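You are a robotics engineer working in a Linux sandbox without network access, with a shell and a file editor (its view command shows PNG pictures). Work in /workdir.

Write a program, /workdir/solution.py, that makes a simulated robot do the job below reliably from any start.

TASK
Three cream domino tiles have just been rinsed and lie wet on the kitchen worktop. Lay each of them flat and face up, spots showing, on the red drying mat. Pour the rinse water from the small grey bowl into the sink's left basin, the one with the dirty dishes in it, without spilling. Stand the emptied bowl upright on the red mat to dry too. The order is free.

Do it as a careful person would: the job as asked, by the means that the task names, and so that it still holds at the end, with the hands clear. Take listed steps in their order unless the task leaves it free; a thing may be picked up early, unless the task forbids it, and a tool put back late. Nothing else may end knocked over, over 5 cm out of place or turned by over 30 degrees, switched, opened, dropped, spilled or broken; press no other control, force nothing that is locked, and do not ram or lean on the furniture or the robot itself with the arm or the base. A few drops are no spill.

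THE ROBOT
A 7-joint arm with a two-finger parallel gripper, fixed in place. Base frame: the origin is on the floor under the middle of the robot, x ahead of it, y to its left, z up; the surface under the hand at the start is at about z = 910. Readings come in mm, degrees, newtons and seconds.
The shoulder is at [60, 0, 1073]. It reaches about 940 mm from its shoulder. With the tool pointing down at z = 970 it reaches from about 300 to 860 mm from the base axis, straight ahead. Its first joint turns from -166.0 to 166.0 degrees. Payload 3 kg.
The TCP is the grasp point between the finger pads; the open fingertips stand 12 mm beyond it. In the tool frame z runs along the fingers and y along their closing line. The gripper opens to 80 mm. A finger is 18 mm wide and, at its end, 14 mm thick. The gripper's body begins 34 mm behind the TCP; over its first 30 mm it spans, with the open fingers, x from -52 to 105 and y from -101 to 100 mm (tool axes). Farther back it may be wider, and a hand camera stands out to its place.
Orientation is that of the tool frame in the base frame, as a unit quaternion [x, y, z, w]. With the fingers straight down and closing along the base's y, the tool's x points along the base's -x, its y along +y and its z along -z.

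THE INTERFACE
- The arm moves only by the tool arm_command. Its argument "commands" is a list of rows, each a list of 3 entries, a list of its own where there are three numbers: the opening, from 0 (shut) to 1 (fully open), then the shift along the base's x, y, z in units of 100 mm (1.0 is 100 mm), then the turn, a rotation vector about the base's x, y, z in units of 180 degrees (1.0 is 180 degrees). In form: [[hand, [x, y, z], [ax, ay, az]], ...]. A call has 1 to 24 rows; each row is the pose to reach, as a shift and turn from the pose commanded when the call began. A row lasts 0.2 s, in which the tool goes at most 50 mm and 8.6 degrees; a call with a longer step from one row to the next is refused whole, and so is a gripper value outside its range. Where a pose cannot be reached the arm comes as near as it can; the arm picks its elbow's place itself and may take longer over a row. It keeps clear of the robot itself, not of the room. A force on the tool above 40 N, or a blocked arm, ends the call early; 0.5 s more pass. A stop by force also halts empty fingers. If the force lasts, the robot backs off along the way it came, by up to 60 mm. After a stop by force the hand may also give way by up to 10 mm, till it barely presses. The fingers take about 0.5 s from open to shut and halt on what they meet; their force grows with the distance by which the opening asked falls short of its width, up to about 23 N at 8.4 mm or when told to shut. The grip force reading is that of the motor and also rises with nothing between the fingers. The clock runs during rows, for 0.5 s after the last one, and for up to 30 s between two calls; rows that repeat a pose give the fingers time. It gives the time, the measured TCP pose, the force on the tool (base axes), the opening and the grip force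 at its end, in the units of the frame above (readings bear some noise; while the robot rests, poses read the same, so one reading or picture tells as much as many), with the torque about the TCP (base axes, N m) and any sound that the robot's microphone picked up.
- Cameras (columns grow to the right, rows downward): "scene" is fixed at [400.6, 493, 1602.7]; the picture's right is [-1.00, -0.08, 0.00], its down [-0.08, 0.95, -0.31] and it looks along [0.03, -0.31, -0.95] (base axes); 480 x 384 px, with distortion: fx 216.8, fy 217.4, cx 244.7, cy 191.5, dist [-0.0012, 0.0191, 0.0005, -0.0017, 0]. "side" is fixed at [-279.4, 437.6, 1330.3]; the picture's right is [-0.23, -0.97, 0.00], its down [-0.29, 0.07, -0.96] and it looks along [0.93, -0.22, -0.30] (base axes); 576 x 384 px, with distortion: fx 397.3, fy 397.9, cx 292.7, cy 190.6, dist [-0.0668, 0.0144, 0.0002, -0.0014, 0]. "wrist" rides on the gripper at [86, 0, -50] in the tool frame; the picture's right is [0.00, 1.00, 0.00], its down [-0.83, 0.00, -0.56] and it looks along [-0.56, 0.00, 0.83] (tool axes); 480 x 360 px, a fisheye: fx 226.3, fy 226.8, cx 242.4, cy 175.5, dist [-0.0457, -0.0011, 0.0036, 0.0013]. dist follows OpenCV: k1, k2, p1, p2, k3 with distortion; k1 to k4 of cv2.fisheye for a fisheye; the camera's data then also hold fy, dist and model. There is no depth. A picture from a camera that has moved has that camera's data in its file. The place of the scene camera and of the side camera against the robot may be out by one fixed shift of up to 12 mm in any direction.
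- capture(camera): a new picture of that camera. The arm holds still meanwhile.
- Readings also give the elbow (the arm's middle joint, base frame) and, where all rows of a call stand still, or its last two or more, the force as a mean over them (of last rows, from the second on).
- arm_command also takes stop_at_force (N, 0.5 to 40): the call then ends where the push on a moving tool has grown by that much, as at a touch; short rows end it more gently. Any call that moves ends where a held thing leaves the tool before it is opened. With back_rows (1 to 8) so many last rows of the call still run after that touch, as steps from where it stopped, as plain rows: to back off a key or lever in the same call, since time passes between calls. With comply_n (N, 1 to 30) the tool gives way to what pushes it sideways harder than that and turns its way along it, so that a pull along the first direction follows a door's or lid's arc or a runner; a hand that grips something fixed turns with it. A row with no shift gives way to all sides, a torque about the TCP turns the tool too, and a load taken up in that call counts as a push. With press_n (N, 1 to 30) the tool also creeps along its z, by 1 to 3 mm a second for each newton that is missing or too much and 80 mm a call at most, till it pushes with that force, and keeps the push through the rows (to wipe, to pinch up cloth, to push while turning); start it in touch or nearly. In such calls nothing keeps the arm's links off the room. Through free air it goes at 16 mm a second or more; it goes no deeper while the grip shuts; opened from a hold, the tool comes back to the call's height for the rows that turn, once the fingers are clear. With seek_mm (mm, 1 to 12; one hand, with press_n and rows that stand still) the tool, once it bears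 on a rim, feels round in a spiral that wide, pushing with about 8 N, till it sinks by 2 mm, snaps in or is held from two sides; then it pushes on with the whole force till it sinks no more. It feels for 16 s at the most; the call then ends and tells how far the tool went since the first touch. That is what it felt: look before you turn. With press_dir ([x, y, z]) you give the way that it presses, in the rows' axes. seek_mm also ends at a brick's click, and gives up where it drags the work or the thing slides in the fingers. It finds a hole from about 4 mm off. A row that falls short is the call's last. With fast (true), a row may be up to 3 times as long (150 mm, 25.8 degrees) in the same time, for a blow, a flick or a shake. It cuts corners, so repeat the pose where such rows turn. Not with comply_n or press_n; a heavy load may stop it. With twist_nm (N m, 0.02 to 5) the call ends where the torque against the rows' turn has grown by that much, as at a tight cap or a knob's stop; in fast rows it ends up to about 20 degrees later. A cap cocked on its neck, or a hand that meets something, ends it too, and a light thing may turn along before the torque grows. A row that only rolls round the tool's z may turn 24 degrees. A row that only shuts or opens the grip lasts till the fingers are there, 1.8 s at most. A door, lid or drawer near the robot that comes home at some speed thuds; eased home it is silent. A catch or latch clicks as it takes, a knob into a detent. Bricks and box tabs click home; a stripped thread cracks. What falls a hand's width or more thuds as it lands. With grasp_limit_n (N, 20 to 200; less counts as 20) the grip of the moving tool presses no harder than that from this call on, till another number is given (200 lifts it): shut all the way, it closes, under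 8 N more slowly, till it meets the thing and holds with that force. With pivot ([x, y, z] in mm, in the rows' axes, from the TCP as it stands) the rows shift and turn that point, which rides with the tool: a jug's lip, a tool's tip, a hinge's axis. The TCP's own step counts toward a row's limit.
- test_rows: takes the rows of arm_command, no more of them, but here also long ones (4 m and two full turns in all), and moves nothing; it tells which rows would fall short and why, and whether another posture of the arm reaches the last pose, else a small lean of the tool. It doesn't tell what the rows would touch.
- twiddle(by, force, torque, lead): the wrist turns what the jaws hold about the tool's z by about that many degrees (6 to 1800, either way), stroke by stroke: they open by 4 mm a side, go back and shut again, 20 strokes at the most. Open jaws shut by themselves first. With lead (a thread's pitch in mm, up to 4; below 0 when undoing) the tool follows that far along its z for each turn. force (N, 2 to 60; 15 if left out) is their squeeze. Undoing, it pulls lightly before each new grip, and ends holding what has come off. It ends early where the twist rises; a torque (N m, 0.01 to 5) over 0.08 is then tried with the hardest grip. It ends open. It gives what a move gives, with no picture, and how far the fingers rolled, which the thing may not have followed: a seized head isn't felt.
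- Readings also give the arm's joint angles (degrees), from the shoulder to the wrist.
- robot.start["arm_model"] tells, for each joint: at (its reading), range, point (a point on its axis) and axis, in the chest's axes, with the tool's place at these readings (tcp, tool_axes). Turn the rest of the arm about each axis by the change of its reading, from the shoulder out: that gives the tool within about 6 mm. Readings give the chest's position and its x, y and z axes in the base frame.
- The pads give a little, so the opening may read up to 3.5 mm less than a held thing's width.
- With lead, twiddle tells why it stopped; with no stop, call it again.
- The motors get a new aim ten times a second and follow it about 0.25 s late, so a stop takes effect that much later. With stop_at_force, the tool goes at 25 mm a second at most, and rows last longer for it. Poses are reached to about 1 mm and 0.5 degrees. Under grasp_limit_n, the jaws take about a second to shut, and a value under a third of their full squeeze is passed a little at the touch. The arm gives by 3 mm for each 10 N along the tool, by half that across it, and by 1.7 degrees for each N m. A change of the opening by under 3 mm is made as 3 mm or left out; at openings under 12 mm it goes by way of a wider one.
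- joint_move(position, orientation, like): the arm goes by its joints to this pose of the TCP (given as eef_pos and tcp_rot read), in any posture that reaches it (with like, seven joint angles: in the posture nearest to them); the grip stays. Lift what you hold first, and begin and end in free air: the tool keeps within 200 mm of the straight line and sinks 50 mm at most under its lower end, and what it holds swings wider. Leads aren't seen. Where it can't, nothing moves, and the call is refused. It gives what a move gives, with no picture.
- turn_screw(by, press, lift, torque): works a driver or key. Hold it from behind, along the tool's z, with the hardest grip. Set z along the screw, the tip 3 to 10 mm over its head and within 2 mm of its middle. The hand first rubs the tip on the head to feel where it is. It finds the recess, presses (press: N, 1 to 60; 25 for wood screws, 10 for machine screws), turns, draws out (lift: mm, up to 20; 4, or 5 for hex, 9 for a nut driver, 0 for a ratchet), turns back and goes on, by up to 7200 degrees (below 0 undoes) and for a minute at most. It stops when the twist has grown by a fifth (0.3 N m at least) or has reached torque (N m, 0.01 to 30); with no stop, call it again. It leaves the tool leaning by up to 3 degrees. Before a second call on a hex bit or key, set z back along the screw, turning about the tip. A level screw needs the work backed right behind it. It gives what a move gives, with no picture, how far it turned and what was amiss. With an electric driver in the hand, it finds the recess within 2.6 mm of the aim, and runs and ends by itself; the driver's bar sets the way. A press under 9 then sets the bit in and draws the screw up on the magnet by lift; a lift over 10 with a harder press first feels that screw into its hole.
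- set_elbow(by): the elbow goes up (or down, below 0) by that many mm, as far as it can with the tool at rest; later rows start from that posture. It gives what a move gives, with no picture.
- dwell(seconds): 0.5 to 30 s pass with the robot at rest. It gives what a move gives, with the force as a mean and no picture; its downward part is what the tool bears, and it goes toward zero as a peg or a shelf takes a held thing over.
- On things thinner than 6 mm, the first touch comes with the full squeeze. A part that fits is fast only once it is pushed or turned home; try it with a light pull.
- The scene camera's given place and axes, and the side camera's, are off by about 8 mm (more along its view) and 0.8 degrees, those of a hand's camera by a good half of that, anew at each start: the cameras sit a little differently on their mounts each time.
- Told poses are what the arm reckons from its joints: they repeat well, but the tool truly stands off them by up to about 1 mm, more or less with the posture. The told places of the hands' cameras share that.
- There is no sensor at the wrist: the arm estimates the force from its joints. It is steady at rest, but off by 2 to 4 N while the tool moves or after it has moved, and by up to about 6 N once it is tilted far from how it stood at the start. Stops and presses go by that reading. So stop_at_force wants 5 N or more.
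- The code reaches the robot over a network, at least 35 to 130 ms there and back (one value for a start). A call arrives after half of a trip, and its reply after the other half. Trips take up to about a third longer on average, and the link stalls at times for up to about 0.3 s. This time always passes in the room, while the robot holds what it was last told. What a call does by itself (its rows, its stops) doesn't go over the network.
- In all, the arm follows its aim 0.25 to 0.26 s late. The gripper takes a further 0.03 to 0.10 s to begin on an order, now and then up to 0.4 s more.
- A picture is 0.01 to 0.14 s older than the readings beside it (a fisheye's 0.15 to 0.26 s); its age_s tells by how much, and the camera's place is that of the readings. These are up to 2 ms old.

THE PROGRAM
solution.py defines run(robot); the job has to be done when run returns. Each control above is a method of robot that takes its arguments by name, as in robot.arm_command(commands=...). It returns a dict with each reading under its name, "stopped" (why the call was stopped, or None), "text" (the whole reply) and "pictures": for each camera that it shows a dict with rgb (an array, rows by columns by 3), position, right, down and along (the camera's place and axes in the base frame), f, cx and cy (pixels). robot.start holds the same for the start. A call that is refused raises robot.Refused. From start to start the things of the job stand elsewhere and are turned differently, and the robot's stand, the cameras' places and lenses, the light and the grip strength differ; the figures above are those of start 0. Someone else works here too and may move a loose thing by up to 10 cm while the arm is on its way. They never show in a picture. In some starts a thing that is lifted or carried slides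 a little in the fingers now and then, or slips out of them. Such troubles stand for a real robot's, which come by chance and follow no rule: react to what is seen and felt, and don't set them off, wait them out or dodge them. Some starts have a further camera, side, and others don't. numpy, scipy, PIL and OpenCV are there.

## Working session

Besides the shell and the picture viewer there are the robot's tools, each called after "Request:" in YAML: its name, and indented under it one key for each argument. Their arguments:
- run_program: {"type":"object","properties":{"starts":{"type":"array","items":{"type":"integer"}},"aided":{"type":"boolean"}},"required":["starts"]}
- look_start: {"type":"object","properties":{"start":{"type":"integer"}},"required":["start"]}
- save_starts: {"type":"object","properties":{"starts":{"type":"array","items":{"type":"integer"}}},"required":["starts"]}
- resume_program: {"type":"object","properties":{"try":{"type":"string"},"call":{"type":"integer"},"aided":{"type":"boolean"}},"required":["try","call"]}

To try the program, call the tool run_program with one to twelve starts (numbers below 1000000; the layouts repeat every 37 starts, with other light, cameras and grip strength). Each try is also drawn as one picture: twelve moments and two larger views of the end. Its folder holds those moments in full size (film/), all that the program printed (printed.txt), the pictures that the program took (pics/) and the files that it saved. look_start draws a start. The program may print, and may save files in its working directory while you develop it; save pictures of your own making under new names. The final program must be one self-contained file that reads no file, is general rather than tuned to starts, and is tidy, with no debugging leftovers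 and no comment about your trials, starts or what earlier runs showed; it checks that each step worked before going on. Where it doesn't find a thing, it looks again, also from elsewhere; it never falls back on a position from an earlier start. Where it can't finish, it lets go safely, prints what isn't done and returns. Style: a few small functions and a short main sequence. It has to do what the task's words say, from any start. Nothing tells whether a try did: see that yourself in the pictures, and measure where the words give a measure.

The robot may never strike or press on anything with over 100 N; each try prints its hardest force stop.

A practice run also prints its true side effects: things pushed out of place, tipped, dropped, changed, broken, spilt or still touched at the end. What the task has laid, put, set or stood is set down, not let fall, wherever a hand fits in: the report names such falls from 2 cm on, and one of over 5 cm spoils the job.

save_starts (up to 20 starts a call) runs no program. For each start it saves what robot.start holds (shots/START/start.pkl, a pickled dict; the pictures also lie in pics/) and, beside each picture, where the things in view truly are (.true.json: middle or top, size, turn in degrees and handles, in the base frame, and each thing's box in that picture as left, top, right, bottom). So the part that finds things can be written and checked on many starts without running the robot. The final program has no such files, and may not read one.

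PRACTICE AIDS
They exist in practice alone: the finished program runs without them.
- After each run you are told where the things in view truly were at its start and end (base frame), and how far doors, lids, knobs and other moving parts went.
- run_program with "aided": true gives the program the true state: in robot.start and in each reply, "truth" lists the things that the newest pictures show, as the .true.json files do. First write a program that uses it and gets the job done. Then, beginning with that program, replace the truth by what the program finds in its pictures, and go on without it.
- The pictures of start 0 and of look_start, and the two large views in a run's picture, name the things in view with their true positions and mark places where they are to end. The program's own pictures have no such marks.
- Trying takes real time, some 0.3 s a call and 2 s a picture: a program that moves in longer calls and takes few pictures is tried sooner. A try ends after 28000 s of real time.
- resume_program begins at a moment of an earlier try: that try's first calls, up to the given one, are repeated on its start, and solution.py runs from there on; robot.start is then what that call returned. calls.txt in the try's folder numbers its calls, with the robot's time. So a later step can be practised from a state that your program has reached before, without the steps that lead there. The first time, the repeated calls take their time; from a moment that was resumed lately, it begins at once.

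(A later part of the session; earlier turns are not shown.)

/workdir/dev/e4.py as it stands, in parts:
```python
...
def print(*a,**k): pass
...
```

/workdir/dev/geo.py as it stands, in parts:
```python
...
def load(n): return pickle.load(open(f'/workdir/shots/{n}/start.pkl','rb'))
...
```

Request:
run_program:
  starts: [1,2,3,4,5,6,7,8,9,10,11,19]
  aided: true

```text
start 1: the program ran to its end; ended at 214 s after 122 calls; force stops 0; side effects: none; picture: runs/007_start1/film.png
truly, at the start (base frame, mm): domino middle [422.0, 402.0, 914.0], turned 24.0 degrees; drying mat middle [770.0, 300.0, 912.0], turned -180.0 degrees; domino middle [489.0, 505.0, 914.0], turned -180.0 degrees; domino middle [670.0, 544.0, 914.0], turned 79.0 degrees; small bowl middle [428.0, 204.0, 937.0], turned 33.0 degrees; left sink bowl middle [665.0, -80.0, 810.0], turned -90.0 degrees; juice jug middle [150.0, 803.0, 970.0], turned -20.0 degrees
truly, at the end (base frame, mm): domino middle [610.0, 348.0, 918.0], turned -135.0 degrees; drying mat middle [770.0, 300.0, 912.0], turned 180.0 degrees; domino middle [675.0, 412.0, 918.0], turned -180.0 degrees; domino middle [610.0, 412.0, 918.0], turned 90.0 degrees; small bowl middle [699.0, 218.0, 941.0], turned 40.0 degrees; left sink bowl middle [665.0, -80.0, 810.0], turned -90.0 degrees
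truly, parts that move: container cupboard drawer slides from 0 (shut) to 420 (open) mm: 0 at the start, 0 to 0 on the way, 0 at the end; disposal switch turns from -25 (shut) to 25 (open) degrees: -25 at the start, -25 to -25 on the way, -25 at the end; dishwasher start button slides from 0 (shut) to 2 (open) mm: -0 at the start, -0 to -0 on the way, -0 at the end; speaker louder key slides from 0 (shut) to 2 (open) mm: -0 at the start, -0 to -0 on the way, -0 at the end; speaker quieter key slides from 0 (shut) to 2 (open) mm: -0 at the start, -0 to -0 on the way, -0 at the end; speaker play key slides from 0 (shut) to 2 (open) mm: -0 at the start, -0 to -0 on the way, -0 at the end; faucet spout turns from -50 (shut) to 50 (open) degrees: 41 at the start, 41 to 41 on the way, 41 at the end; faucet lever turns from 0 (shut) to 30 (open) degrees: -0 at the start, -0 to -0 on the way, -0 at the end
Done.

start 2: the program ran to its end; ended at 187 s after 111 calls; force stops 0; side effects: none; picture: runs/007_start2/film.png
truly, at the start (base frame, mm): domino middle [415.0, 376.0, 914.0], turned 148.0 degrees; drying mat middle [770.0, 300.0, 912.0], turned 180.0 degrees; domino middle [489.0, 505.0, 914.0], turned 180.0 degrees; domino middle [402.0, 655.0, 914.0], turned -37.0 degrees; small bowl middle [440.0, 221.0, 937.0], turned -32.0 degrees; left sink bowl middle [665.0, -80.0, 810.0], turned -90.0 degrees
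truly, at the end (base frame, mm): domino middle [676.0, 409.0, 918.0], turned 180.0 degrees; drying mat middle [770.0, 300.0, 912.0], turned 180.0 degrees; domino middle [610.0, 409.0, 918.0], turned -179.0 degrees; domino middle [609.0, 346.0, 918.0], turned -135.0 degrees; small bowl middle [699.0, 219.0, 941.0], turned -38.0 degrees; left sink bowl middle [665.0, -80.0, 810.0], turned -90.0 degrees
truly, parts that move: container cupboard drawer slides from 0 (shut) to 420 (open) mm: 0 at the start, 0 to 0 on the way, 0 at the end; disposal switch turns from -25 (shut) to 25 (open) degrees: -25 at the start, -25 to -25 on the way, -25 at the end; faucet spout turns from -50 (shut) to 50 (open) degrees: 41 at the start, 41 to 41 on the way, 41 at the end; faucet lever turns from 0 (shut) to 30 (open) degrees: -0 at the start, -0 to -0 on the way, -0 at the end
Done.

start 3: the program ran to its end; ended at 232 s after 137 calls; force stops 0; side effects: none; picture: runs/007_start3/film.png
truly, at the start (base frame, mm): domino middle [350.0, 397.0, 914.0], turned 72.0 degrees; drying mat middle [720.0, 300.0, 912.0], turned 180.0 degrees; domino middle [439.0, 505.0, 914.0], turned 180.0 degrees; domino middle [510.0, 539.0, 914.0], turned 5.0 degrees; small bowl middle [403.0, 292.0, 937.0], turned 78.0 degrees; left sink bowl middle [615.0, -80.0, 810.0], turned -90.0 degrees
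truly, at the end (base frame, mm): domino middle [691.0, 415.0, 918.0], turned 90.0 degrees; drying mat middle [720.0, 300.0, 912.0], turned 180.0 degrees; domino middle [625.0, 413.0, 918.0], turned -180.0 degrees; domino middle [560.0, 413.0, 918.0], turned 0.0 degrees; small bowl middle [648.0, 218.0, 941.0], turned 75.0 degrees; left sink bowl middle [615.0, -80.0, 810.0], turned -90.0 degrees; faucet spout middle [739.0, -368.0, 1191.0], turned to 41.0 degrees (shut -50.0, open 50.0)
truly, parts that move: disposal switch turns from -25 (shut) to 25 (open) degrees: -25 at the start, -25 to -25 on the way, -25 at the end; container cupboard drawer slides from 0 (shut) to 420 (open) mm: 0 at the start, 0 to 0 on the way, 0 at the end; faucet spout turns from -50 (shut) to 50 (open) degrees: 41 at the start, 41 to 41 on the way, 41 at the end; faucet lever turns from 0 (shut) to 30 (open) degrees: -0 at the start, -0 to -0 on the way, -0 at the end; speaker louder key slides from 0 (shut) to 2 (open) mm: -0 at the start, -0 to -0 on the way, -0 at the end
Looking again: a move was stopped in row 6: the held thing left the tool; the commanded pose is now the measured one
Done.

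start 4: the program ran to its end; ended at 361 s after 223 calls; force stops 0; side effects: none; picture: runs/007_start4/film.png
truly, at the start (base frame, mm): domino middle [331.0, 439.0, 914.0], turned -1.0 degrees; drying mat middle [720.0, 300.0, 912.0], turned 180.0 degrees; domino middle [439.0, 505.0, 914.0], turned 180.0 degrees; domino middle [352.0, 605.0, 914.0], turned -150.0 degrees; small bowl middle [408.0, 211.0, 937.0], turned 42.0 degrees; left sink bowl middle [615.0, -80.0, 810.0], turned -90.0 degrees; juice jug middle [100.0, 803.0, 970.0], turned -20.0 degrees
truly, at the end (base frame, mm): domino middle [618.0, 410.0, 918.0], turned -87.0 degrees; drying mat middle [720.0, 300.0, 912.0], turned 180.0 degrees; domino middle [560.0, 411.0, 918.0], turned 180.0 degrees; domino middle [690.0, 409.0, 918.0], turned 180.0 degrees; small bowl middle [645.0, 212.0, 941.0], turned 45.0 degrees; left sink bowl middle [615.0, -80.0, 810.0], turned -90.0 degrees
truly, parts that move: container cupboard drawer slides from 0 (shut) to 420 (open) mm: 0 at the start, 0 to 0 on the way, 0 at the end; disposal switch turns from -25 (shut) to 25 (open) degrees: -25 at the start, -25 to -25 on the way, -25 at the end; faucet spout turns from -50 (shut) to 50 (open) degrees: 41 at the start, 41 to 41 on the way, 41 at the end; faucet lever turns from 0 (shut) to 30 (open) degrees: -0 at the start, -0 to -0 on the way, -0 at the end
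Looking again: no clear pose of the hand is in reach
Looking again: no clear pose of the hand is in reach
Looking again: no clear pose of the hand is in reach
Looking again: a move fell short
Looking again: a move fell short
Looking again: a move fell short
Looking again: a move fell short
Done.

start 5: the program ran to its end; ended at 201 s after 112 calls; force stops 0; side effects: none; picture: runs/007_start5/film.png
truly, at the start (base frame, mm): domino middle [468.0, 483.0, 914.0], turned 124.0 degrees; drying mat middle [720.0, 350.0, 912.0], turned -180.0 degrees; domino middle [439.0, 555.0, 914.0], turned -180.0 degrees; domino middle [487.0, 650.0, 914.0], turned -142.0 degrees; small bowl middle [406.0, 313.0, 937.0], turned 81.0 degrees; left sink bowl middle [615.0, -30.0, 810.0], turned -90.0 degrees; faucet spout middle [740.0, -317.0, 1191.0], turned to 41.0 degrees (shut -50.0, open 50.0)
truly, at the end (base frame, mm): domino middle [563.0, 461.0, 918.0], turned -180.0 degrees; drying mat middle [720.0, 350.0, 912.0], turned -180.0 degrees; domino middle [627.0, 461.0, 918.0], turned 180.0 degrees; domino middle [692.0, 460.0, 918.0], turned 180.0 degrees; small bowl middle [650.0, 265.0, 941.0], turned 76.0 degrees; left sink bowl middle [615.0, -30.0, 810.0], turned -90.0 degrees; paper towel roll middle [855.0, 625.0, 1059.0], turned -180.0 degrees; paper towel holder middle [855.0, 625.0, 1077.0], turned -180.0 degrees; water bill middle [670.0, 730.0, 911.0], turned -172.0 degrees
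truly, parts that move: faucet spout turns from -50 (shut) to 50 (open) degrees: 41 at the start, 41 to 41 on the way, 41 at the end; disposal switch turns from -25 (shut) to 25 (open) degrees: -25 at the start, -25 to -25 on the way, -25 at the end; faucet lever turns from 0 (shut) to 30 (open) degrees: -0 at the start, -0 to -0 on the way, -0 at the end; container cupboard drawer slides from 0 (shut) to 420 (open) mm: 0 at the start, 0 to 0 on the way, 0 at the end
Done.

start 6: the program ran to its end; ended at 198 s after 116 calls; force stops 0; side effects: none; picture: runs/007_start6/film.png
truly, at the start (base frame, mm): domino middle [469.0, 493.0, 914.0], turned -47.0 degrees; drying mat middle [720.0, 350.0, 912.0], turned -180.0 degrees; domino middle [439.0, 555.0, 914.0], turned -180.0 degrees; domino middle [262.0, 715.0, 914.0], turned -90.0 degrees; small bowl middle [414.0, 286.0, 937.0], turned -144.0 degrees; left sink bowl middle [615.0, -30.0, 810.0], turned -90.0 degrees
truly, at the end (base frame, mm): domino middle [560.0, 464.0, 918.0], turned 0.0 degrees; drying mat middle [720.0, 350.0, 912.0], turned 180.0 degrees; domino middle [625.0, 463.0, 918.0], turned 179.0 degrees; domino middle [691.0, 463.0, 918.0], turned 179.0 degrees; small bowl middle [646.0, 266.0, 941.0], turned -141.0 degrees; left sink bowl middle [615.0, -30.0, 810.0], turned -90.0 degrees
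truly, parts that move: faucet spout turns from -50 (shut) to 50 (open) degrees: 41 at the start, 41 to 41 on the way, 41 at the end; disposal switch turns from -25 (shut) to 25 (open) degrees: -25 at the start, -25 to -25 on the way, -25 at the end; faucet lever turns from 0 (shut) to 30 (open) degrees: -0 at the start, -0 to -0 on the way, -0 at the end; container cupboard drawer slides from 0 (shut) to 420 (open) mm: 0 at the start, 0 to 0 on the way, 0 at the end
Done.

start 7: the program ran to its end; ended at 205 s after 116 calls; force stops 0; side effects: none; picture: runs/007_start7/film.png
truly, at the start (base frame, mm): domino middle [435.0, 327.0, 914.0], turned 55.0 degrees; drying mat middle [770.0, 250.0, 912.0], turned -180.0 degrees; domino middle [489.0, 455.0, 914.0], turned -180.0 degrees; domino middle [380.0, 578.0, 914.0], turned -75.0 degrees; small bowl middle [469.0, 201.0, 937.0], turned -18.0 degrees; left sink bowl middle [665.0, -130.0, 810.0], turned -90.0 degrees
truly, at the end (base frame, mm): domino middle [608.0, 360.0, 918.0], turned 0.0 degrees; drying mat middle [770.0, 250.0, 912.0], turned 180.0 degrees; domino middle [673.0, 362.0, 918.0], turned -179.0 degrees; domino middle [739.0, 361.0, 918.0], turned -90.0 degrees; small bowl middle [696.0, 168.0, 941.0], turned -15.0 degrees; left sink bowl middle [665.0, -130.0, 810.0], turned -90.0 degrees; paper towel roll middle [905.0, 525.0, 1059.0], turned -180.0 degrees; water bill middle [720.0, 630.0, 911.0], turned -172.0 degrees; paper towel holder middle [905.0, 525.0, 1077.0], turned -180.0 degrees; disposal switch middle [397.0, 290.0, 767.0], turned to -25.0 degrees (shut -25.0, open 25.0)
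truly, parts that move: container cupboard drawer slides from 0 (shut) to 420 (open) mm: 0 at the start, 0 to 0 on the way, 0 at the end; disposal switch turns from -25 (shut) to 25 (open) degrees: -25 at the start, -25 to -25 on the way, -25 at the end; faucet spout turns from -50 (shut) to 50 (open) degrees: 41 at the start, 41 to 41 on the way, 41 at the end; faucet lever turns from 0 (shut) to 30 (open) degrees: -0 at the start, -0 to -0 on the way, -0 at the end
Done.

start 8: the program ran to its end; ended at 198 s after 110 calls; force stops 0; side effects: none; picture: runs/007_start8/film.png
truly, at the start (base frame, mm): domino middle [354.0, 406.0, 914.0], turned 164.0 degrees; drying mat middle [720.0, 300.0, 912.0], turned -180.0 degrees; domino middle [439.0, 505.0, 914.0], turned -180.0 degrees; domino middle [203.0, 595.0, 914.0], turned 102.0 degrees; small bowl middle [402.0, 210.0, 937.0], turned 139.0 degrees; left sink bowl middle [615.0, -80.0, 810.0], turned -90.0 degrees
truly, at the end (base frame, mm): domino middle [626.0, 412.0, 918.0], turned -180.0 degrees; drying mat middle [720.0, 300.0, 912.0], turned 180.0 degrees; domino middle [561.0, 411.0, 918.0], turned -180.0 degrees; domino middle [691.0, 410.0, 918.0], turned 90.0 degrees; small bowl middle [649.0, 216.0, 941.0], turned 135.0 degrees; left sink bowl middle [615.0, -80.0, 810.0], turned -90.0 degrees; paper towel roll middle [855.0, 575.0, 1059.0], turned -180.0 degrees; paper towel holder middle [855.0, 575.0, 1077.0], turned -180.0 degrees; water bill middle [670.0, 680.0, 911.0], turned -172.0 degrees; disposal switch middle [347.0, 340.0, 767.0], turned to -25.0 degrees (shut -25.0, open 25.0)
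truly, parts that move: disposal switch turns from -25 (shut) to 25 (open) degrees: -25 at the start, -25 to -25 on the way, -25 at the end; faucet spout turns from -50 (shut) to 50 (open) degrees: 41 at the start, 41 to 41 on the way, 41 at the end; faucet lever turns from 0 (shut) to 30 (open) degrees: -0 at the start, -0 to -0 on the way, -0 at the end; container cupboard drawer slides from 0 (shut) to 420 (open) mm: 0 at the start, 0 to 0 on the way, 0 at the end
Done.

start 9: the program ran to its end; ended at 476 s after 242 calls; force stops 0; side effects: none; picture: runs/007_start9/film.png
truly, at the start (base frame, mm): domino middle [416.0, 490.0, 914.0], turned 80.0 degrees; drying mat middle [670.0, 450.0, 912.0], turned 180.0 degrees; domino middle [389.0, 655.0, 914.0], turned 180.0 degrees; domino middle [187.0, 770.0, 914.0], turned -173.0 degrees; small bowl middle [330.0, 341.0, 937.0], turned 56.0 degrees; left sink bowl middle [565.0, 70.0, 810.0], turned -90.0 degrees
truly, at the end (base frame, mm): domino middle [510.0, 563.0, 918.0], turned -180.0 degrees; drying mat middle [670.0, 450.0, 912.0], turned 180.0 degrees; domino middle [575.0, 562.0, 918.0], turned -179.0 degrees; domino middle [767.0, 366.0, 918.0], turned -90.0 degrees; small bowl middle [600.0, 368.0, 941.0], turned 55.0 degrees; left sink bowl middle [565.0, 70.0, 810.0], turned -90.0 degrees; paper towel roll middle [805.0, 725.0, 1059.0], turned 180.0 degrees; paper towel holder middle [805.0, 725.0, 1077.0], turned 180.0 degrees; side plate middle [635.0, 155.0, 734.0], turned 180.0 degrees
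truly, parts that move: faucet spout turns from -50 (shut) to 50 (open) degrees: 41 at the start, 41 to 41 on the way, 41 at the end; disposal switch turns from -25 (shut) to 25 (open) degrees: -25 at the start, -25 to -25 on the way, -25 at the end; faucet lever turns from 0 (shut) to 30 (open) degrees: -0 at the start, -0 to -0 on the way, -0 at the end; container cupboard drawer slides from 0 (shut) to 420 (open) mm: 0 at the start, 0 to 0 on the way, 0 at the end
Looking again: no clear pose of the hand is in reach
Looking again: no clear pose of the hand is in reach
Looking again: no clear pose of the hand is in reach
Looking again: no clear pose of the hand is in reach
Looking again: no clear pose of the hand is in reach
Done.

start 10: the program ran to its end; ended at 528 s after 282 calls; force stops 0; side effects: none; picture: runs/007_start10/film.png
truly, at the start (base frame, mm): domino middle [491.0, 418.0, 914.0], turned 179.0 degrees; drying mat middle [770.0, 350.0, 912.0], turned -180.0 degrees; domino middle [489.0, 555.0, 914.0], turned -180.0 degrees; domino middle [694.0, 570.0, 914.0], turned -5.0 degrees; small bowl middle [453.0, 279.0, 937.0], turned -27.0 degrees; left sink bowl middle [665.0, -30.0, 810.0], turned -90.0 degrees
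truly, at the end (base frame, mm): domino middle [675.0, 462.0, 918.0], turned 180.0 degrees; drying mat middle [770.0, 350.0, 912.0], turned 180.0 degrees; domino middle [488.0, 555.0, 914.0], turned 178.0 degrees; domino middle [610.0, 463.0, 918.0], turned 0.0 degrees; small bowl middle [695.0, 264.0, 941.0], turned -25.0 degrees; left sink bowl middle [665.0, -30.0, 810.0], turned -90.0 degrees
truly, parts that move: disposal switch turns from -25 (shut) to 25 (open) degrees: -25 at the start, -25 to -25 on the way, -25 at the end; faucet spout turns from -50 (shut) to 50 (open) degrees: 41 at the start, 41 to 41 on the way, 41 at the end; faucet lever turns from 0 (shut) to 30 (open) degrees: -0 at the start, -0 to -0 on the way, -0 at the end; speaker louder key slides from 0 (shut) to 2 (open) mm: -0 at the start, -0 to -0 on the way, -0 at the end; container cupboard drawer slides from 0 (shut) to 420 (open) mm: 0 at the start, 0 to 0 on the way, 0 at the end
Looking again: no clear pose of the hand is in reach
Looking again: no clear pose of the hand is in reach
Looking again: no clear pose of the hand is in reach
Looking again: no clear pose of the hand is in reach
Looking again: no clear pose of the hand is in reach
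Looking again: no clear pose of the hand is in reach
Looking again: no clear pose of the hand is in reach
Looking again: no clear pose of the hand is in reach
Not done: only 2 tiles are seen face up on the mat

start 11: the program ran to its end; ended at 194 s after 110 calls; force stops 0; side effects: none; picture: runs/007_start11/film.png
truly, at the start (base frame, mm): domino middle [363.0, 418.0, 914.0], turned 34.0 degrees; drying mat middle [670.0, 300.0, 912.0], turned 180.0 degrees; domino middle [389.0, 505.0, 914.0], turned 180.0 degrees; domino middle [457.0, 613.0, 914.0], turned 73.0 degrees; small bowl middle [333.0, 221.0, 937.0], turned -75.0 degrees; left sink bowl middle [565.0, -80.0, 810.0], turned -90.0 degrees
truly, at the end (base frame, mm): domino middle [510.0, 414.0, 918.0], turned 0.0 degrees; drying mat middle [670.0, 300.0, 912.0], turned 180.0 degrees; domino middle [575.0, 413.0, 918.0], turned 180.0 degrees; domino middle [641.0, 412.0, 918.0], turned 90.0 degrees; small bowl middle [600.0, 215.0, 941.0], turned -75.0 degrees; left sink bowl middle [565.0, -80.0, 810.0], turned -90.0 degrees
truly, parts that move: faucet spout turns from -50 (shut) to 50 (open) degrees: 41 at the start, 41 to 41 on the way, 41 at the end; disposal switch turns from -25 (shut) to 25 (open) degrees: -25 at the start, -25 to -25 on the way, -25 at the end; faucet lever turns from 0 (shut) to 30 (open) degrees: -0 at the start, -0 to -0 on the way, -0 at the end; container cupboard drawer slides from 0 (shut) to 420 (open) mm: 0 at the start, 0 to 0 on the way, 0 at the end; speaker louder key slides from 0 (shut) to 2 (open) mm: -0 at the start, -0 to -0 on the way, -0 at the end; speaker quieter key slides from 0 (shut) to 2 (open) mm: -0 at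 the start, -0 to -0 on the way, -0 at the end; speaker play key slides from 0 (shut) to 2 (open) mm: -0 at the start, -0 to -0 on the way, -0 at the end
Done.

start 19: the program ran to its end; ended at 225 s after 125 calls; force stops 0; side effects: none; picture: runs/007_start19/film.png
truly, at the start (base frame, mm): domino middle [447.0, 324.0, 914.0], turned -81.0 degrees; drying mat middle [720.0, 300.0, 912.0], turned 180.0 degrees; domino middle [439.0, 505.0, 914.0], turned 180.0 degrees; domino middle [663.0, 556.0, 914.0], turned -10.0 degrees; small bowl middle [393.0, 207.0, 937.0], turned -152.0 degrees; left sink bowl middle [615.0, -80.0, 810.0], turned -90.0 degrees; disposal switch middle [347.0, 340.0, 767.0], turned to -25.0 degrees (shut -25.0, open 25.0)
truly, at the end (base frame, mm): domino middle [627.0, 412.0, 918.0], turned -90.0 degrees; drying mat middle [720.0, 300.0, 912.0], turned 180.0 degrees; domino middle [692.0, 412.0, 918.0], turned -180.0 degrees; domino middle [563.0, 416.0, 918.0], turned -97.0 degrees; small bowl middle [652.0, 218.0, 941.0], turned -153.0 degrees; left sink bowl middle [615.0, -80.0, 810.0], turned -90.0 degrees; paper towel roll middle [855.0, 575.0, 1059.0], turned 180.0 degrees; paper towel holder middle [855.0, 575.0, 1077.0], turned 180.0 degrees; water bill middle [670.0, 680.0, 911.0], turned -172.0 degrees; disposal switch middle [347.0, 340.0, 767.0], turned to -25.0 degrees (shut -25.0, open 25.0)
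truly, parts that move: disposal switch turns from -25 (shut) to 25 (open) degrees: -25 at the start, -25 to -25 on the way, -25 at the end; container cupboard drawer slides from 0 (shut) to 420 (open) mm: 0 at the start, 0 to 0 on the way, 0 at the end; faucet spout turns from -50 (shut) to 50 (open) degrees: 41 at the start, 41 to 41 on the way, 41 at the end; faucet lever turns from 0 (shut) to 30 (open) degrees: -0 at the start, -0 to -0 on the way, -0 at the end; speaker louder key slides from 0 (shut) to 2 (open) mm: -0 at the start, -0 to -0 on the way, -0 at the end
Done.
```

```bash
cd /workdir/dev; cat > lg.sh <<'E'
#!/bin/bash
# lg.sh run pattern before after : compact log
grep -v "fit_bowl\|find_mat\|find_basin" /workdir/runs/$1/dev.txt | sed -e 's/arm_command //' -e 's/the force on the tool changed.*/force/' -e "s/{'out of reach[^}]*}/OOR/" | { if [ -z "$T" ]; then grep -v capture | sed -e 's/ [ds]\[[0-9].*//'; else cat; fi; } | awk -v a=$2 -v b=$3 '$1>=a && $1<=b' | cut -c1-${W:-150}
E
chmod +x lg.sh; grep -n ">>" ../runs/007_start4/dev.txt | awk '{printf "%s:%s ",$2,$4}'; echo; grep -n ">>" ../runs/007_start9/dev.txt | awk '{printf "%s:%s ",$2,$4}'; echo; grep -n ">>" ../runs/007_start10/dev.txt | awk '{printf "%s:%s ",$2,$4}' | cut -c1-400; echo; grep -n "left the tool" ../runs/007_start3/dev.txt | cut -c1-300
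```

```text
0.0:survey 15.8:pick_bowl 32.2:pour 64.8:stand_bowl 73.7:set_bowl_down 83.4:pick_tile 98.9:lay_tile 110.4:pick_tile 123.8:lay_tile 136.0:survey 151.5:pick_tile 173.2:lay_tile 185.2:survey 199.8:pick_tile 220.1:lay_tile 232.1:survey 247.9:pick_tile 268.5:lay_tile 286.6:survey 289.6:survey 305.1:pick_tile 328.7:lay_tile 344.3:survey 
0.0:survey 16.4:pick_bowl 34.4:pour 67.3:stand_bowl 76.4:set_bowl_down 86.0:pick_tile 98.5:lay_tile 113.1:pick_tile 126.5:lay_tile 138.5:pick_tile 153.9:lay_tile 166.1:survey 181.2:pick_tile 205.5:lay_tile 217.7:survey 233.5:look_at_tile 247.0:look_at_tile 251.3:look_at_tile 255.7:pick_tile 267.2:lay_tile 279.5:survey 294.7:pick_tile 319.3:lay_tile 331.4:survey 346.8:pick_tile 371.3:lay_tile 383.4:survey 398.9:pick_tile 423.4:lay_tile 445.1:survey 464.3:look_at_tile 
0.0:survey 14.1:look_at_tile 26.0:pick_bowl 37.0:pour 71.7:stand_bowl 82.4:set_bowl_down 93.0:pick_tile 108.5:lay_tile 119.9:pick_tile 132.8:lay_tile 145.0:pick_tile 158.4:lay_tile 170.3:survey 185.7:pick_tile 207.3:lay_tile 219.0:survey 234.2:pick_tile 255.4:lay_tile 267.3:survey 282.5:pick_tile 303.1:lay_tile 314.9:survey 330.3:look_at_tile 341.7:pick_tile 354.6:lay_tile 366.4:survey 381.5:pick_

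140: 159.0 #94 arm_command n19 [412.6, 399.7, 953.3] yaw-15/tilt0 w 0.0 Fz -0.1 j [54, 7, -5, 129, 1, 45, 62] stopped in row 6: the held thing left the tool; the commanded pose is now the measured one {'stopped in row 6': 'the held thing left the tool; the commanded pose is now the measured one'} d[
```

```bash
cd /workdir/dev; ./lg.sh 007_start4 120 136; echo; ./lg.sh 007_start4 268 290; echo; T=1 W=230 ./lg.sh 007_start3 152 162 | sed -e 's/ j \[[^]]*\]//' -e 's/{.*}//'; grep "kitchen" ../runs/007_start3/dev.txt
```

```text
 121.2 #69 n7 [330.6, 437.6, 921.9] yaw89/tilt0 w 43.9 Fz 1.7 j [158, -57, -93, 128, -65, 68, 12] stopped in row 7: force
 122.4 #70 n3 [330.6, 437.8, 922.8] yaw89/tilt0 w 43.9 Fz 0.6 j [158, -57, -93, 128, -65, 68, 12]  
 123.8 #71 n3 [330.4, 437.9, 922.7] yaw89/tilt0 w 23.0 Fz 1.2 j [158, -57, -93, 129, -65, 68, 12]  
 123.8 >> lay_tile
 125.4 #72 n5 [330.3, 437.9, 952.9] yaw89/tilt0 w 23.0 Fz -1.1 j [156, -56, -89, 128, -62, 70, 10]  
 131.4 #82 n24 [330.4, 438.0, 923.8] yaw89/tilt0 w 23.0 Fz 0.9 j [158, -57, -93, 129, -65, 68, 12]  
 132.8 #83 n7 [330.2, 438.0, 922.6] yaw89/tilt0 w 23.0 Fz 1.8 j [158, -57, -93, 129, -65, 68, 12] stopped in row 4: force
 134.2 #84 n3 [330.2, 438.1, 922.6] yaw89/tilt0 w 45.0 Fz 0.8 j [158, -57, -93, 129, -65, 68, 12]  
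 136.0 #85 n6 [329.9, 437.7, 1009.8] yaw89/tilt0 w 45.0 Fz -1.8 j [154, -55, -82, 126, -57, 76, 8]  
 136.0 >> survey

 268.5 #172 n3 [326.2, 437.6, 922.6] yaw89/tilt0 w 23.0 Fz 0.3 j [164, -27, -105, 132, -37, 47, -5]  
 268.5 >> lay_tile
 270.1 #173 n5 [326.0, 437.4, 952.8] yaw89/tilt0 w 23.0 Fz -2.1 j [158, -26, -98, 132, -34, 50, -7]  
 270.1    best_pose ([625.0, 410.0, 926.0] yaw0/tilt0 39)
 271.9 #176 n5 [380.5, 437.3, 952.4] yaw89/tilt0 w 23.0 Fz -0.7 j [161, -29, -105, 125, -36, 53, -11]  
 276.1 #177 n20 [616.5, 409.9, 952.7] yaw3/tilt0 w 23.0 Fz -2.1 j [164, -78, -90, 86, -78, 90, 67]  OOR
 281.7 #178 n24 [616.6, 410.0, 926.5] yaw3/tilt0 w 23.0 Fz 0.6 j [164, -79, -92, 87, -79, 88, 67] stopped in row 24: force
 283.1 #179 n3 [616.7, 410.0, 926.6] yaw3/tilt0 w 45.0 Fz 0.3 j [164, -79, -92, 87, -79, 88, 67]  
 284.3 #180 n6 [618.3, 407.7, 972.8] yaw3/tilt1 w 45.0 Fz 0.4 j [164, -77, -89, 86, -77, 92, 67]  OOR
 285.4 #181 n5 [619.7, 406.1, 991.4] yaw3/tilt1 w 45.0 Fz -1.0 j [164, -74, -89, 85, -75, 92, 66]  OOR
 286.6 #182 n4 [620.2, 404.6, 1006.4] yaw2/tilt1 w 45.0 Fz -0.2 j [164, -72, -89, 84, -73, 92, 66]  OOR
 286.6 >> survey
 287.8 #183 n3 [620.7, 404.9, 1009.7] yaw2/tilt1 w 45.0 Fz 0.4 j [164, -71, -90, 84, -71, 91, 66]  
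 289.6 #184 n18 [520.3, 450.8, 1048.2] yaw19/tilt1 w 79.9 Fz -0.5 j [164, -61, -90, 94, -61, 88, 58]  OOR
 289.6 >> survey

 153.2 #89 n7 [349.9, 398.2, 922.2] yaw-18/tilt0 w 44.2 Fz 0.4 stopped in row 7: force
 154.4 #90 n3 [349.7, 398.2, 923.3] yaw-18/tilt0 w 44.2 Fz -0.3   d[350, 397, 914]y72t0 d[625, 413, 918]y-180t0 d[560, 413, 918]y0t0 s[648, 218, 941]y75t0
 155.8 #91 n3 [349.7, 398.2, 923.3] yaw-18/tilt0 w 23.2 Fz -0.2   d[351, 398, 914]y72t0 d[625, 413, 918]y-180t0 d[560, 413, 918]y0t0 s[648, 218, 941]y75t0
 155.8 >> lay_tile
 157.4 #92 n5 [349.8, 397.8, 953.2] yaw-18/tilt0 w 23.2 Fz -0.3   d[351, 398, 944]y72t0 d[625, 413, 918]y-180t0 d[560, 413, 918]y0t0 s[648, 218, 941]y75t0
 157.4    best_pose ([690.0, 412.0, 926.0] yaw0/tilt0 39.2)
 159.0 #94 n19 [412.6, 399.7, 953.3] yaw-15/tilt0 w 0.0 Fz -0.1 stopped in row 6: the held thing left the tool; the commanded pose is now the measured one {'stopped in row 6': 'the held thing left the
 160.4 #95 n3 [412.8, 399.9, 953.3] yaw-15/tilt0 w 22.0 Fz 0.1   d[379, 399, 914]y73t0 d[625, 413, 918]y-180t0 d[560, 413, 918]y0t0 s[648, 218, 941]y75t0
 162.0 #96 n5 [413.1, 399.6, 1010.2] yaw-15/tilt0 w 22.0 Fz -1.5   d[379, 399, 914]y73t0 d[625, 413, 918]y-180t0 d[560, 413, 918]y0t0 s[648, 218, 941]y75t0
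 162.0 >> survey
  14.8    kitchen bowl [404.2, 292.3] tiles (([350.3, 397.8] 162 0.308 0.921) ([438.1, 505.8] 89.6 0.303 0.928) ([510.1, 539.1] 94.7 0.302 0.906))
 178.4    kitchen bowl [646.8, 221.2] tiles (([559.4, 413.4] 89.6 0.395 0.947) ([624.2, 413.5] 90.4 0.385 0.928) ([378.8, 400.7] 163 0.296 0.935))
 231.9    kitchen bowl [647.5, 219.3] tiles (([559.4, 413.1] 89.6 0.397 0.937) ([624.0, 413.1] 90.2 0.383 0.927) ([689.0, 414.6] -0.0169 0.379 0.815))
```

```bash
cd /workdir/dev; ./lg.sh 007_start4 0 121 | grep "#" | sed -e 's/ w .* j / /' -e 's/stopped.*//' | awk 'NR%2==1 || NR>30' | cut -c1-100; for s in 9 10; do ./lg.sh 007_start$s 150 166 | tail -5| sed -e 's/ w .* j / /' -e 's/stopped.*//'; done
```

```text
   3.8 #1 n16 [229.9, 560.3, 1160.3] yaw70/tilt0 [74, 4, -1, 100, 0, 76, 3]  
  10.1 #5 n15 [329.8, 460.4, 1159.8] yaw45/tilt0 [62, -5, -2, 112, 0, 74, 15]  
  15.8 #9 n11 [440.4, 0.4, 1200.4] yaw-0/tilt0 [42, -39, -31, 130, -19, 85, 19]  
  27.6 #13 n7 [407.2, 146.2, 989.5] yaw-0/tilt15 [53, -31, -37, 160, -6, 41, 24]  
  30.7 #17 n6 [408.0, 158.3, 946.2] yaw0/tilt15 [59, -24, -42, 162, -3, 32, 21]  
  34.6 #21 n7 [408.0, 158.4, 993.6] yaw0/tilt15 [54, -31, -36, 159, -6, 41, 25]  
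  43.7 #25 n18 [556.7, -206.1, 992.9] yaw-0/tilt15 [84, -22, -106, 121, -8, 59, -18]  
  53.1 #28 n23 [557.3, -144.1, 1045.6] yaw-0/tilt55 [88, 39, -96, 135, -23, 44, 10]  
  59.3 #30 n9 [556.4, -86.5, 1057.2] yaw-0/tilt85 [91, 62, -87, 134, -29, 53, 22]  
  69.2 #34 n17 [601.8, -21.0, 992.8] yaw-0/tilt15 [100, -21, -103, 125, -6, 52, 0]  
  75.9 #38 n6 [646.9, 161.5, 964.6] yaw-0/tilt15 [136, -30, -119, 115, -16, 47, 23]  
  80.9 #40 n3 [646.8, 162.1, 951.5] yaw0/tilt15 [137, -32, -120, 116, -18, 45, 24]  
  86.9 #45 n13 [542.5, 310.9, 1031.8] yaw44/tilt10 [135, -24, -99, 119, -19, 54, 0]  
  92.5 #48 n8 [438.0, 503.1, 939.4] yaw90/tilt12 [164, -64, -98, 111, -68, 62, 0]  
  96.4 #51 n7 [436.9, 504.1, 923.5] yaw90/tilt12 [164, -69, -97, 111, -73, 64, 2] 
  98.9 #53 n3 [437.0, 504.3, 924.4] yaw90/tilt12 [164, -69, -97, 111, -73, 64, 2]  
 100.5 #54 n5 [437.1, 503.9, 954.2] yaw90/tilt12 [163, -67, -94, 111, -70, 66, 1]  
 103.0 #56 n9 [560.4, 410.1, 954.4] yaw90/tilt12 [152, -70, -95, 105, -68, 69, -16]  
 104.4 #57 n4 [559.7, 409.9, 936.5] yaw90/tilt12 [153, -70, -96, 106, -69, 67, -15]  
 107.2 #58 n10 [559.7, 410.3, 928.3] yaw90/tilt12 [153, -71, -97, 106, -70, 66, -15] 
 108.6 #59 n3 [559.7, 410.3, 928.3] yaw90/tilt12 [153, -71, -97, 106, -70, 66, -15]  
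 110.4 #60 n6 [560.0, 397.0, 985.7] yaw90/tilt12 [150, -67, -92, 106, -65, 71, -17]  
 112.2 #63 n4 [559.7, 397.2, 1010.4] yaw90/tilt12 [150, -66, -90, 105, -63, 72, -17]  
 114.7 #64 n10 [331.1, 438.0, 1034.7] yaw89/tilt0 [153, -55, -79, 124, -55, 79, 8]  
 117.2 #66 n8 [329.9, 438.1, 937.7] yaw89/tilt0 [157, -57, -91, 128, -64, 70, 11]  
 119.2 #68 n4 [330.1, 437.9, 926.9] yaw89/tilt0 [158, -57, -92, 128, -65, 69, 11]  
 153.9 >> lay_tile
 155.5 #88 n5 [188.2, 769.0, 953.3] yaw98/tilt0 [78, 53, 4, 55, -4, 72, -16]  
 161.0 #89 n24 [187.9, 768.6, 925.1] yaw98/tilt0 [78, 54, 4, 58, -4, 69, -16]  
 162.8 #90 n8 [188.1, 768.7, 922.8] yaw98/tilt0 [78, 54, 4, 58, -4, 69, -16] 
 164.3 #91 n3 [188.1, 768.7, 922.7] yaw98/tilt0 [78, 54, 4, 58, -4, 69, -16]  
 157.0 #93 n3 [488.7, 552.8, 923.5] yaw90/tilt0 [31, 38, 26, 90, -20, 56, -27]  
 158.4 #94 n3 [488.7, 552.8, 923.4] yaw90/tilt0 [31, 38, 26, 90, -20, 56, -27]  
 158.4 >> lay_tile
 160.0 #95 n5 [489.0, 553.1, 953.3] yaw90/tilt0 [31, 36, 27, 88, -18, 60, -28]  
 165.4 #96 n24 [488.9, 552.6, 924.4] yaw90/tilt0 [31, 38, 26, 90, -19, 56, -27]  
```

```bash
cd /workdir/dev; cat > slipstat.py <<'E'
import sys,re,glob,pickle,numpy as np
from scipy.spatial.transform import Rotation as R
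for d in sorted(glob.glob(f'/workdir/runs/{sys.argv[1]}_start*'),key=lambda s:int(s.split('start')[1])):
    ms=[eval(l.split('measure_slip')[1]) for l in open(d+'/dev.txt') if 'measure_slip' in l]
    ps=[p for p in pickle.load(open(d+'/pics.pkl','rb')) if p['by'][0]=='measure_slip']
    out=[];prev=None
    for m,p in zip(ms,ps):
        b=[t for t in p['truth'] if t['name']=='small bowl']
        if not b: continue
        r=R.from_quat(p['last']['tcp_rot']); rel=r.inv().apply(np.array(b[0]['centre'])-p['last']['eef_pos'])
        if prev is None or np.abs(rel-prev).max()>2.5 or np.abs(np.array(m)-pm).max()>4:
            out.append(f"t{p['last']['time']:.0f} rel{np.round(rel).astype(int).tolist()} tilt{b[0]['tilt']} m{np.round(m).astype(int).tolist()}".replace(', ',',')); prev=rel; pm=np.array(m)
    print(d.split('start')[1],' | '.join(out))
E
python3 slipstat.py 007
cat > /tmp/t.py <<'E'
def run(robot):
    def show(r): print(r['time'], r['eef_pos'], [round(j) for j in r['joint angles']], r['elbow'], r['stopped'])
    show(robot.start)
    r=robot.set_elbow(by=200); show(r); print(r['text'][:200])
    r=robot.set_elbow(by=200); show(r)
    j=r['joint angles']
    r=robot.joint_move(position=r['eef_pos'],orientation=r['tcp_rot'],like=[0,j[1],0,j[3],0,j[5],0]); show(r)
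    r=robot.joint_move(position=[230,560,1160],orientation=[-0.5736,0.8192,0,0],like=[73,0,0,100,0,76,0]); show(r)
E
cp /tmp/t.py ../solution.py
```

```text
1 t51 rel[0,48,24] tilt0 m[2,0,0,0] | t53 rel[1,48,25] tilt1 m[23,-12,-3,-2] | t66 rel[1,48,27] tilt3 m[9,-3,-2,-3] | t91 rel[2,48,27] tilt3 m[4,0,-2,-5] | t96 rel[2,48,27] tilt3 m[9,-3,-1,-3]
2 t33 rel[-1,48,23] tilt0 m[2,0,-1,2] | t42 rel[-1,47,25] tilt3 m[-4,4,1,-1] | t62 rel[-1,47,24] tilt102 m[2,1,0,2]
3 t34 rel[-1,48,23] tilt1 m[0,0,1,0] | t78 rel[-2,47,25] tilt1 m[5,-2,0,3]
4 t32 rel[2,47,23] tilt1 m[6,-2,-1,-1]
5 t37 rel[-3,47,23] tilt0 m[2,0,-2,4] | t39 rel[-3,46,25] tilt3 m[4,1,-1,6] | t43 rel[-4,46,26] tilt3 m[-1,4,-1,3] | t77 rel[-3,48,26] tilt2 m[3,0,0,3]
6 t34 rel[2,48,24] tilt0 m[5,-2,0,-1] | t40 rel[3,47,26] tilt2 m[-2,3,0,-4] | t48 rel[3,48,25] tilt2 m[3,1,-1,-2] | t78 rel[3,47,25] tilt1 m[-2,3,0,-5]
7 t32 rel[3,49,24] tilt1 m[1,0,-1,-4]
8 t33 rel[-4,47,23] tilt1 m[1,1,-1,2]
9 t34 rel[0,48,24] tilt0 m[4,0,-1,0] | t41 rel[-1,47,25] tilt2 m[0,2,0,-1] | t62 rel[-1,48,24] tilt101 m[4,0,-1,2]
10 t37 rel[1,48,23] tilt0 m[6,-2,-1,1] | t43 rel[1,47,25] tilt3 m[1,3,-1,-3] | t66 rel[1,48,25] tilt102 m[12,-3,0,0] | t72 rel[2,47,25] tilt3 m[7,-1,1,-1] | t76 rel[1,47,25] tilt3 m[26,-13,-4,-2] | t78 rel[1,47,25] tilt3 m[6,-1,0,0]
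11 t35 rel[0,47,22] tilt0 m[1,0,0,0]
19 t33 rel[0,48,23] tilt0 m[-1,1,0,-1]
```

Request:
resume_program:
  try: "007_start4"
  call: 9
  aided: true

```text
start 4: the program ran to its end; ended at 22 s after 4 calls; force stops 0; side effects: none; picture: runs/008_start4/film.png
truly, at the start (base frame, mm): domino middle [331.0, 439.0, 914.0], turned -1.0 degrees; drying mat middle [720.0, 300.0, 912.0], turned 180.0 degrees; domino middle [439.0, 505.0, 914.0], turned 180.0 degrees; domino middle [352.0, 605.0, 914.0], turned -150.0 degrees; small bowl middle [408.0, 211.0, 937.0], turned 42.0 degrees; left sink bowl middle [615.0, -80.0, 810.0], turned -90.0 degrees; juice jug middle [100.0, 803.0, 970.0], turned -20.0 degrees
truly, at the end (base frame, mm): domino middle [331.0, 439.0, 914.0], turned -1.0 degrees; drying mat middle [720.0, 300.0, 912.0], turned 180.0 degrees; domino middle [439.0, 505.0, 914.0], turned 180.0 degrees; domino middle [352.0, 605.0, 914.0], turned -150.0 degrees; small bowl middle [408.0, 211.0, 937.0], turned 42.0 degrees; left sink bowl middle [615.0, -80.0, 810.0], turned -90.0 degrees; juice jug middle [100.0, 803.0, 970.0], turned -20.0 degrees; container cupboard drawer middle [99.0, 710.0, 756.0], slid to 0.0 (shut 0.0, open 420.0)
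truly, parts that move: container cupboard drawer slides from 0 (shut) to 420 (open) mm: 0 at the start, 0 to 0 on the way, 0 at the end; disposal switch turns from -25 (shut) to 25 (open) degrees: -25 at the start, -25 to -25 on the way, -25 at the end
15.8 [440.3, 0.6, 1200.2] [42, -39, -31, 130, -19, 85, 19] [-20.1, -127.2, 1363.0] None
17.0 [440.6, 0.9, 1200.0] [25, -34, -19, 131, -11, 83, 11] [-33.1, -72.0, 1378.0] None
time: 17.0
eef_pos: [440.6, 0.9, 1200.0]
tcp_rot: [0.0, 1.0, -0.002, -0.002]
ft_force: [0.3, 1.4, -0.4]
wrist_torque: [-0.1, 0.08, 0.0]
gripper_width: 79.9
grip_force: 0.1
joint angles: [24.7, -34.4, 
18.2 [440.6, 0.7, 1199.9] [11, -33, -8, 131, -5, 82, 5] [-38.0, -30.0, 1383.0] None
19.3 [440.5, 1.1, 1200.2] [0, -32, 0, 131, 0, 81, 0] [-39.2, -0.1, 1384.0] None
22.2 [229.2, 559.9, 1159.5] [62, 4, 12, 100, -1, 76, 4] [93.9, 99.0, 1382.0] None
```

```bash
cd /workdir/runs; grep -l "force on the tool" 004_start*/printed.txt 004_start*/*.txt 2>/dev/null | sort -u | head -20; ls 004_start0; for s in 0 1 2 3 4 5; do echo $s $(grep -c . 004_start$s/printed.txt) $(grep -i -m1 "above 40\|blocked\|N " 004_start$s/printed.txt | cut -c1-150); done
```

```text
004_start0/printed.txt
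004_start1/printed.txt
004_start2/printed.txt
004_start3/printed.txt
004_start4/printed.txt
004_start5/printed.txt
calls.txt
film
film.png
pics
printed.txt
solution.py
0 92 move [650. 160. 944.] -> [650.2 160.5 952.3] rot err 0.2 stopped in row 16: the force on the tool changed by as much as was asked; the commanded pose
1 76 move [650. 160. 944.] -> [651.2 159.5 957.5] rot err 0.5 stopped in row 15: the force on the tool changed by as much as was asked; the commanded pose
2 92 move [650. 160. 944.] -> [650.1 160.7 956.1] rot err 0.2 stopped in row 15: the force on the tool changed by as much as was asked; the commanded pose
3 92 move [600. 160. 944.] -> [599.6 160.4 952.1] rot err 0.3 stopped in row 16: the force on the tool changed by as much as was asked; the commanded pose
4 92 move [600. 160. 944.] -> [600.2 160.7 952.7] rot err 0.3 stopped in row 16: the force on the tool changed by as much as was asked; the commanded pose
5 92 move [600. 210. 944.] -> [600.4 210.9 953.6] rot err 0.3 stopped in row 15: the force on the tool changed by as much as was asked; the commanded pose
```

```bash
cd /workdir/runs; grep -l "over 40\|above 40\|58\.\? N\|force stop" 00[2-5]_start*/printed.txt 00[2-5]_start*/calls.txt 2>/dev/null | head; grep -h "stopped" 00[2-5]_start*/printed.txt | grep -v "changed by" | cut -c1-160 | head -5; grep -l "stopped" 00[2-5]_start*/printed.txt | xargs grep -c "stopped" | tr '\n' ' '; sed -n 1,22p 004_start1/printed.txt | cut -c1-170
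```

```text
003_start0/printed.txt
dict_keys(['stopped', 'text', 'time', 'eef_pos', 'tcp_rot', 'ft_force', 'wrist_torque', 'gripper_width', 'grip_force', 'joint angles', 'elbow', "joints allow a 
dict_keys(['stopped', 'text', 'taken', 'truth', 'pictures'])
{'stopped': None, 'text': 'would fall short: row 1 (row 1: the arm is stretched; short by 62.0 mm and 0.0 degrees; no clear posture reaches the last pose from h
{'stopped': None, 'text': 'every row is in reach', 'every row is in reach': '', 'truth': [{'name': 'domino', 'centre': [414.0, 393.0, 914.0], 'size': [24.0, 48.
move [650. 160. 984.] -> [635.2  23.6 995.8] rot err 1.2 stopped in row 13: the force on the tool passed its limit at 58 N (the readings are from after the stop
002_start0/printed.txt:2 003_start0/printed.txt:10 004_start0/printed.txt:7 004_start1/printed.txt:5 004_start2/printed.txt:7 004_start3/printed.txt:7 004_start4/printed.txt:7 004_start5/printed.txt:7 move [ 380  380 1230] -> [ 379.5  379.1 1230.2] rot err 0.2 None F [-1.2, 0.2, 0.0] T [-0.07, -0.2, -0.01] w 80.0 j [59.8, -11.8, -8.9, 108.1, -1.7, 83.5, 51.2] t 1.6
move [ 428.  135. 1004.] -> [ 427.8  135.8 1003.3] rot err 0.4 None F [-1.4, -0.8, 0.9] T [-0.07, -0.06, -0.08] w 32.1 j [50.5, -29.2, -36.1, 156.1, -3.7, 43.4, 20.1] t 4
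BOWL MOVED [0. 0. 0.]
move [ 428.  135. 1004.] -> [ 428.7  135.6 1004.8] rot err 0.3 None F [-0.5, 0.2, 1.6] T [-0.01, 0.05, -0.05] w 32.1 j [50.8, -29.0, -36.5, 155.5, -3.3, 44.1, 19.3] t 4.8
move [428. 150. 946.] -> [427.6 150.  945.6] rot err 0.3 None F [0.3, -0.9, -0.2] T [-0.04, 0.01, 0.05] w 32.1 j [56.1, -19.8, -40.0, 158.7, 2.8, 32.0, 15.1] t 6.9
   rel small bowl [-0.2 50.  22.2] tilt 0 yaw 33.0 [910.0, 963.0] w 32.1 0.0 [] {}
hand 0 6.5 26.5 [2.1, -0.5, 1.5] [0.35, -0.11, -0.11] [428.7 149.6 946.4]
   rel small bowl [ 0.9 48.  23. ] tilt 0 yaw 33.0 [910.0, 963.0] w 6.5 26.5 [] {}
move [428. 150. 961.] -> [426.8 150.9 960.3] rot err 0.8 None F [-1.0, -1.1, -4.1] T [0.07, -0.06, -0.2] w 6.5 j [54.2, -21.9, -37.9, 157.8, 0.8, 35.4, 17.4] t 9.7
   rel small bowl [ 0.8 47.5 24.7] tilt 3 yaw 34.0 [918.0, 978.0] w 6.5 26.8 [] {}
move [ 428.  150. 1006.] -> [ 428.7  150.  1006.5] rot err 0.3 None F [0.0, 2.1, -3.6] T [0.12, -0.05, -0.08] w 6.3 j [52.1, -28.1, -35.6, 155.0, -2.5, 43.6, 20.7] t 11.5
   rel small bowl [ 1.4 48.2 24.9] tilt 1 yaw 35.0 [968.0, 1022.0] w 6.3 26.3 [] {}
move [ 462.   81. 1006.] -> [ 461.8   82.  1006.4] rot err 0.1 None F [0.5, -0.7, -2.4] T [-0.19, 0.1, -0.04] w 5.9 j [49.6, -26.5, -43.2, 151.0, -4.3, 46.6, 12.2] t 13.4
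   rel small bowl [ 0.9 48.  25.6] tilt 1 yaw 35.0 [966.0, 1023.0] w 5.9 26.9 [] {}
move [ 495.   13. 1006.] -> [ 495.1   12.2 1005.2] rot err 0.2 None F [-1.4, -0.3, -3.6] T [-0.24, -0.07, -0.13] w 5.9 j [48.8, -21.9, -51.4, 144.9, -2.7, 49.4, 1.4] t 15
   rel small bowl [ 1.2 47.9 25.4] tilt 1 yaw 35.0 [965.0, 1021.0] w 5.9 27.2 [] {}
move [ 528.  -56. 1006.] -> [ 528.2  -56.1 1006.5] rot err 0.2 None F [-1.1, 0.0, -1.1] T [-0.29, -0.06, -0.1] w 4.9 j [53.0, -14.9, -63.1, 136.7, 2.2, 52.5, -10.3] t 16.
   rel small bowl [ 1.3 47.7 26.9] tilt 4 yaw 39.0 [961.0, 1026.0] w 4.9 26.9 [] {}
move [ 562. -125. 1006.] -> [ 562.4 -124.6 1006.3] rot err 0.3 None F [-1.6, 0.0, -3.7] T [-0.23, -0.15, -0.07] w 4.9 j [57.8, 8.2, -77.4, 125.3, 25.2, 60.8, -33.8] t 18.
   rel small bowl [ 1.3 48.5 26.5] tilt 4 yaw 40.0 [960.0, 1025.0] w 4.9 26.8 [] {}
move [ 595. -194. 1006.] -> [ 595.4 -193.7 1005.7] rot err 0.3 None F [-0.7, -1.4, -4.7] T [-0.08, 0.05, -0.01] w 4.9 j [35.0, 23.5, -64.9, 111.9, 36.7, 70.7, -46.0] t 20
   rel small bowl [ 1.3 48.2 27.4] tilt 4 yaw 40.0 [960.0, 1024.0] w 4.9 26.6 [] {}
```

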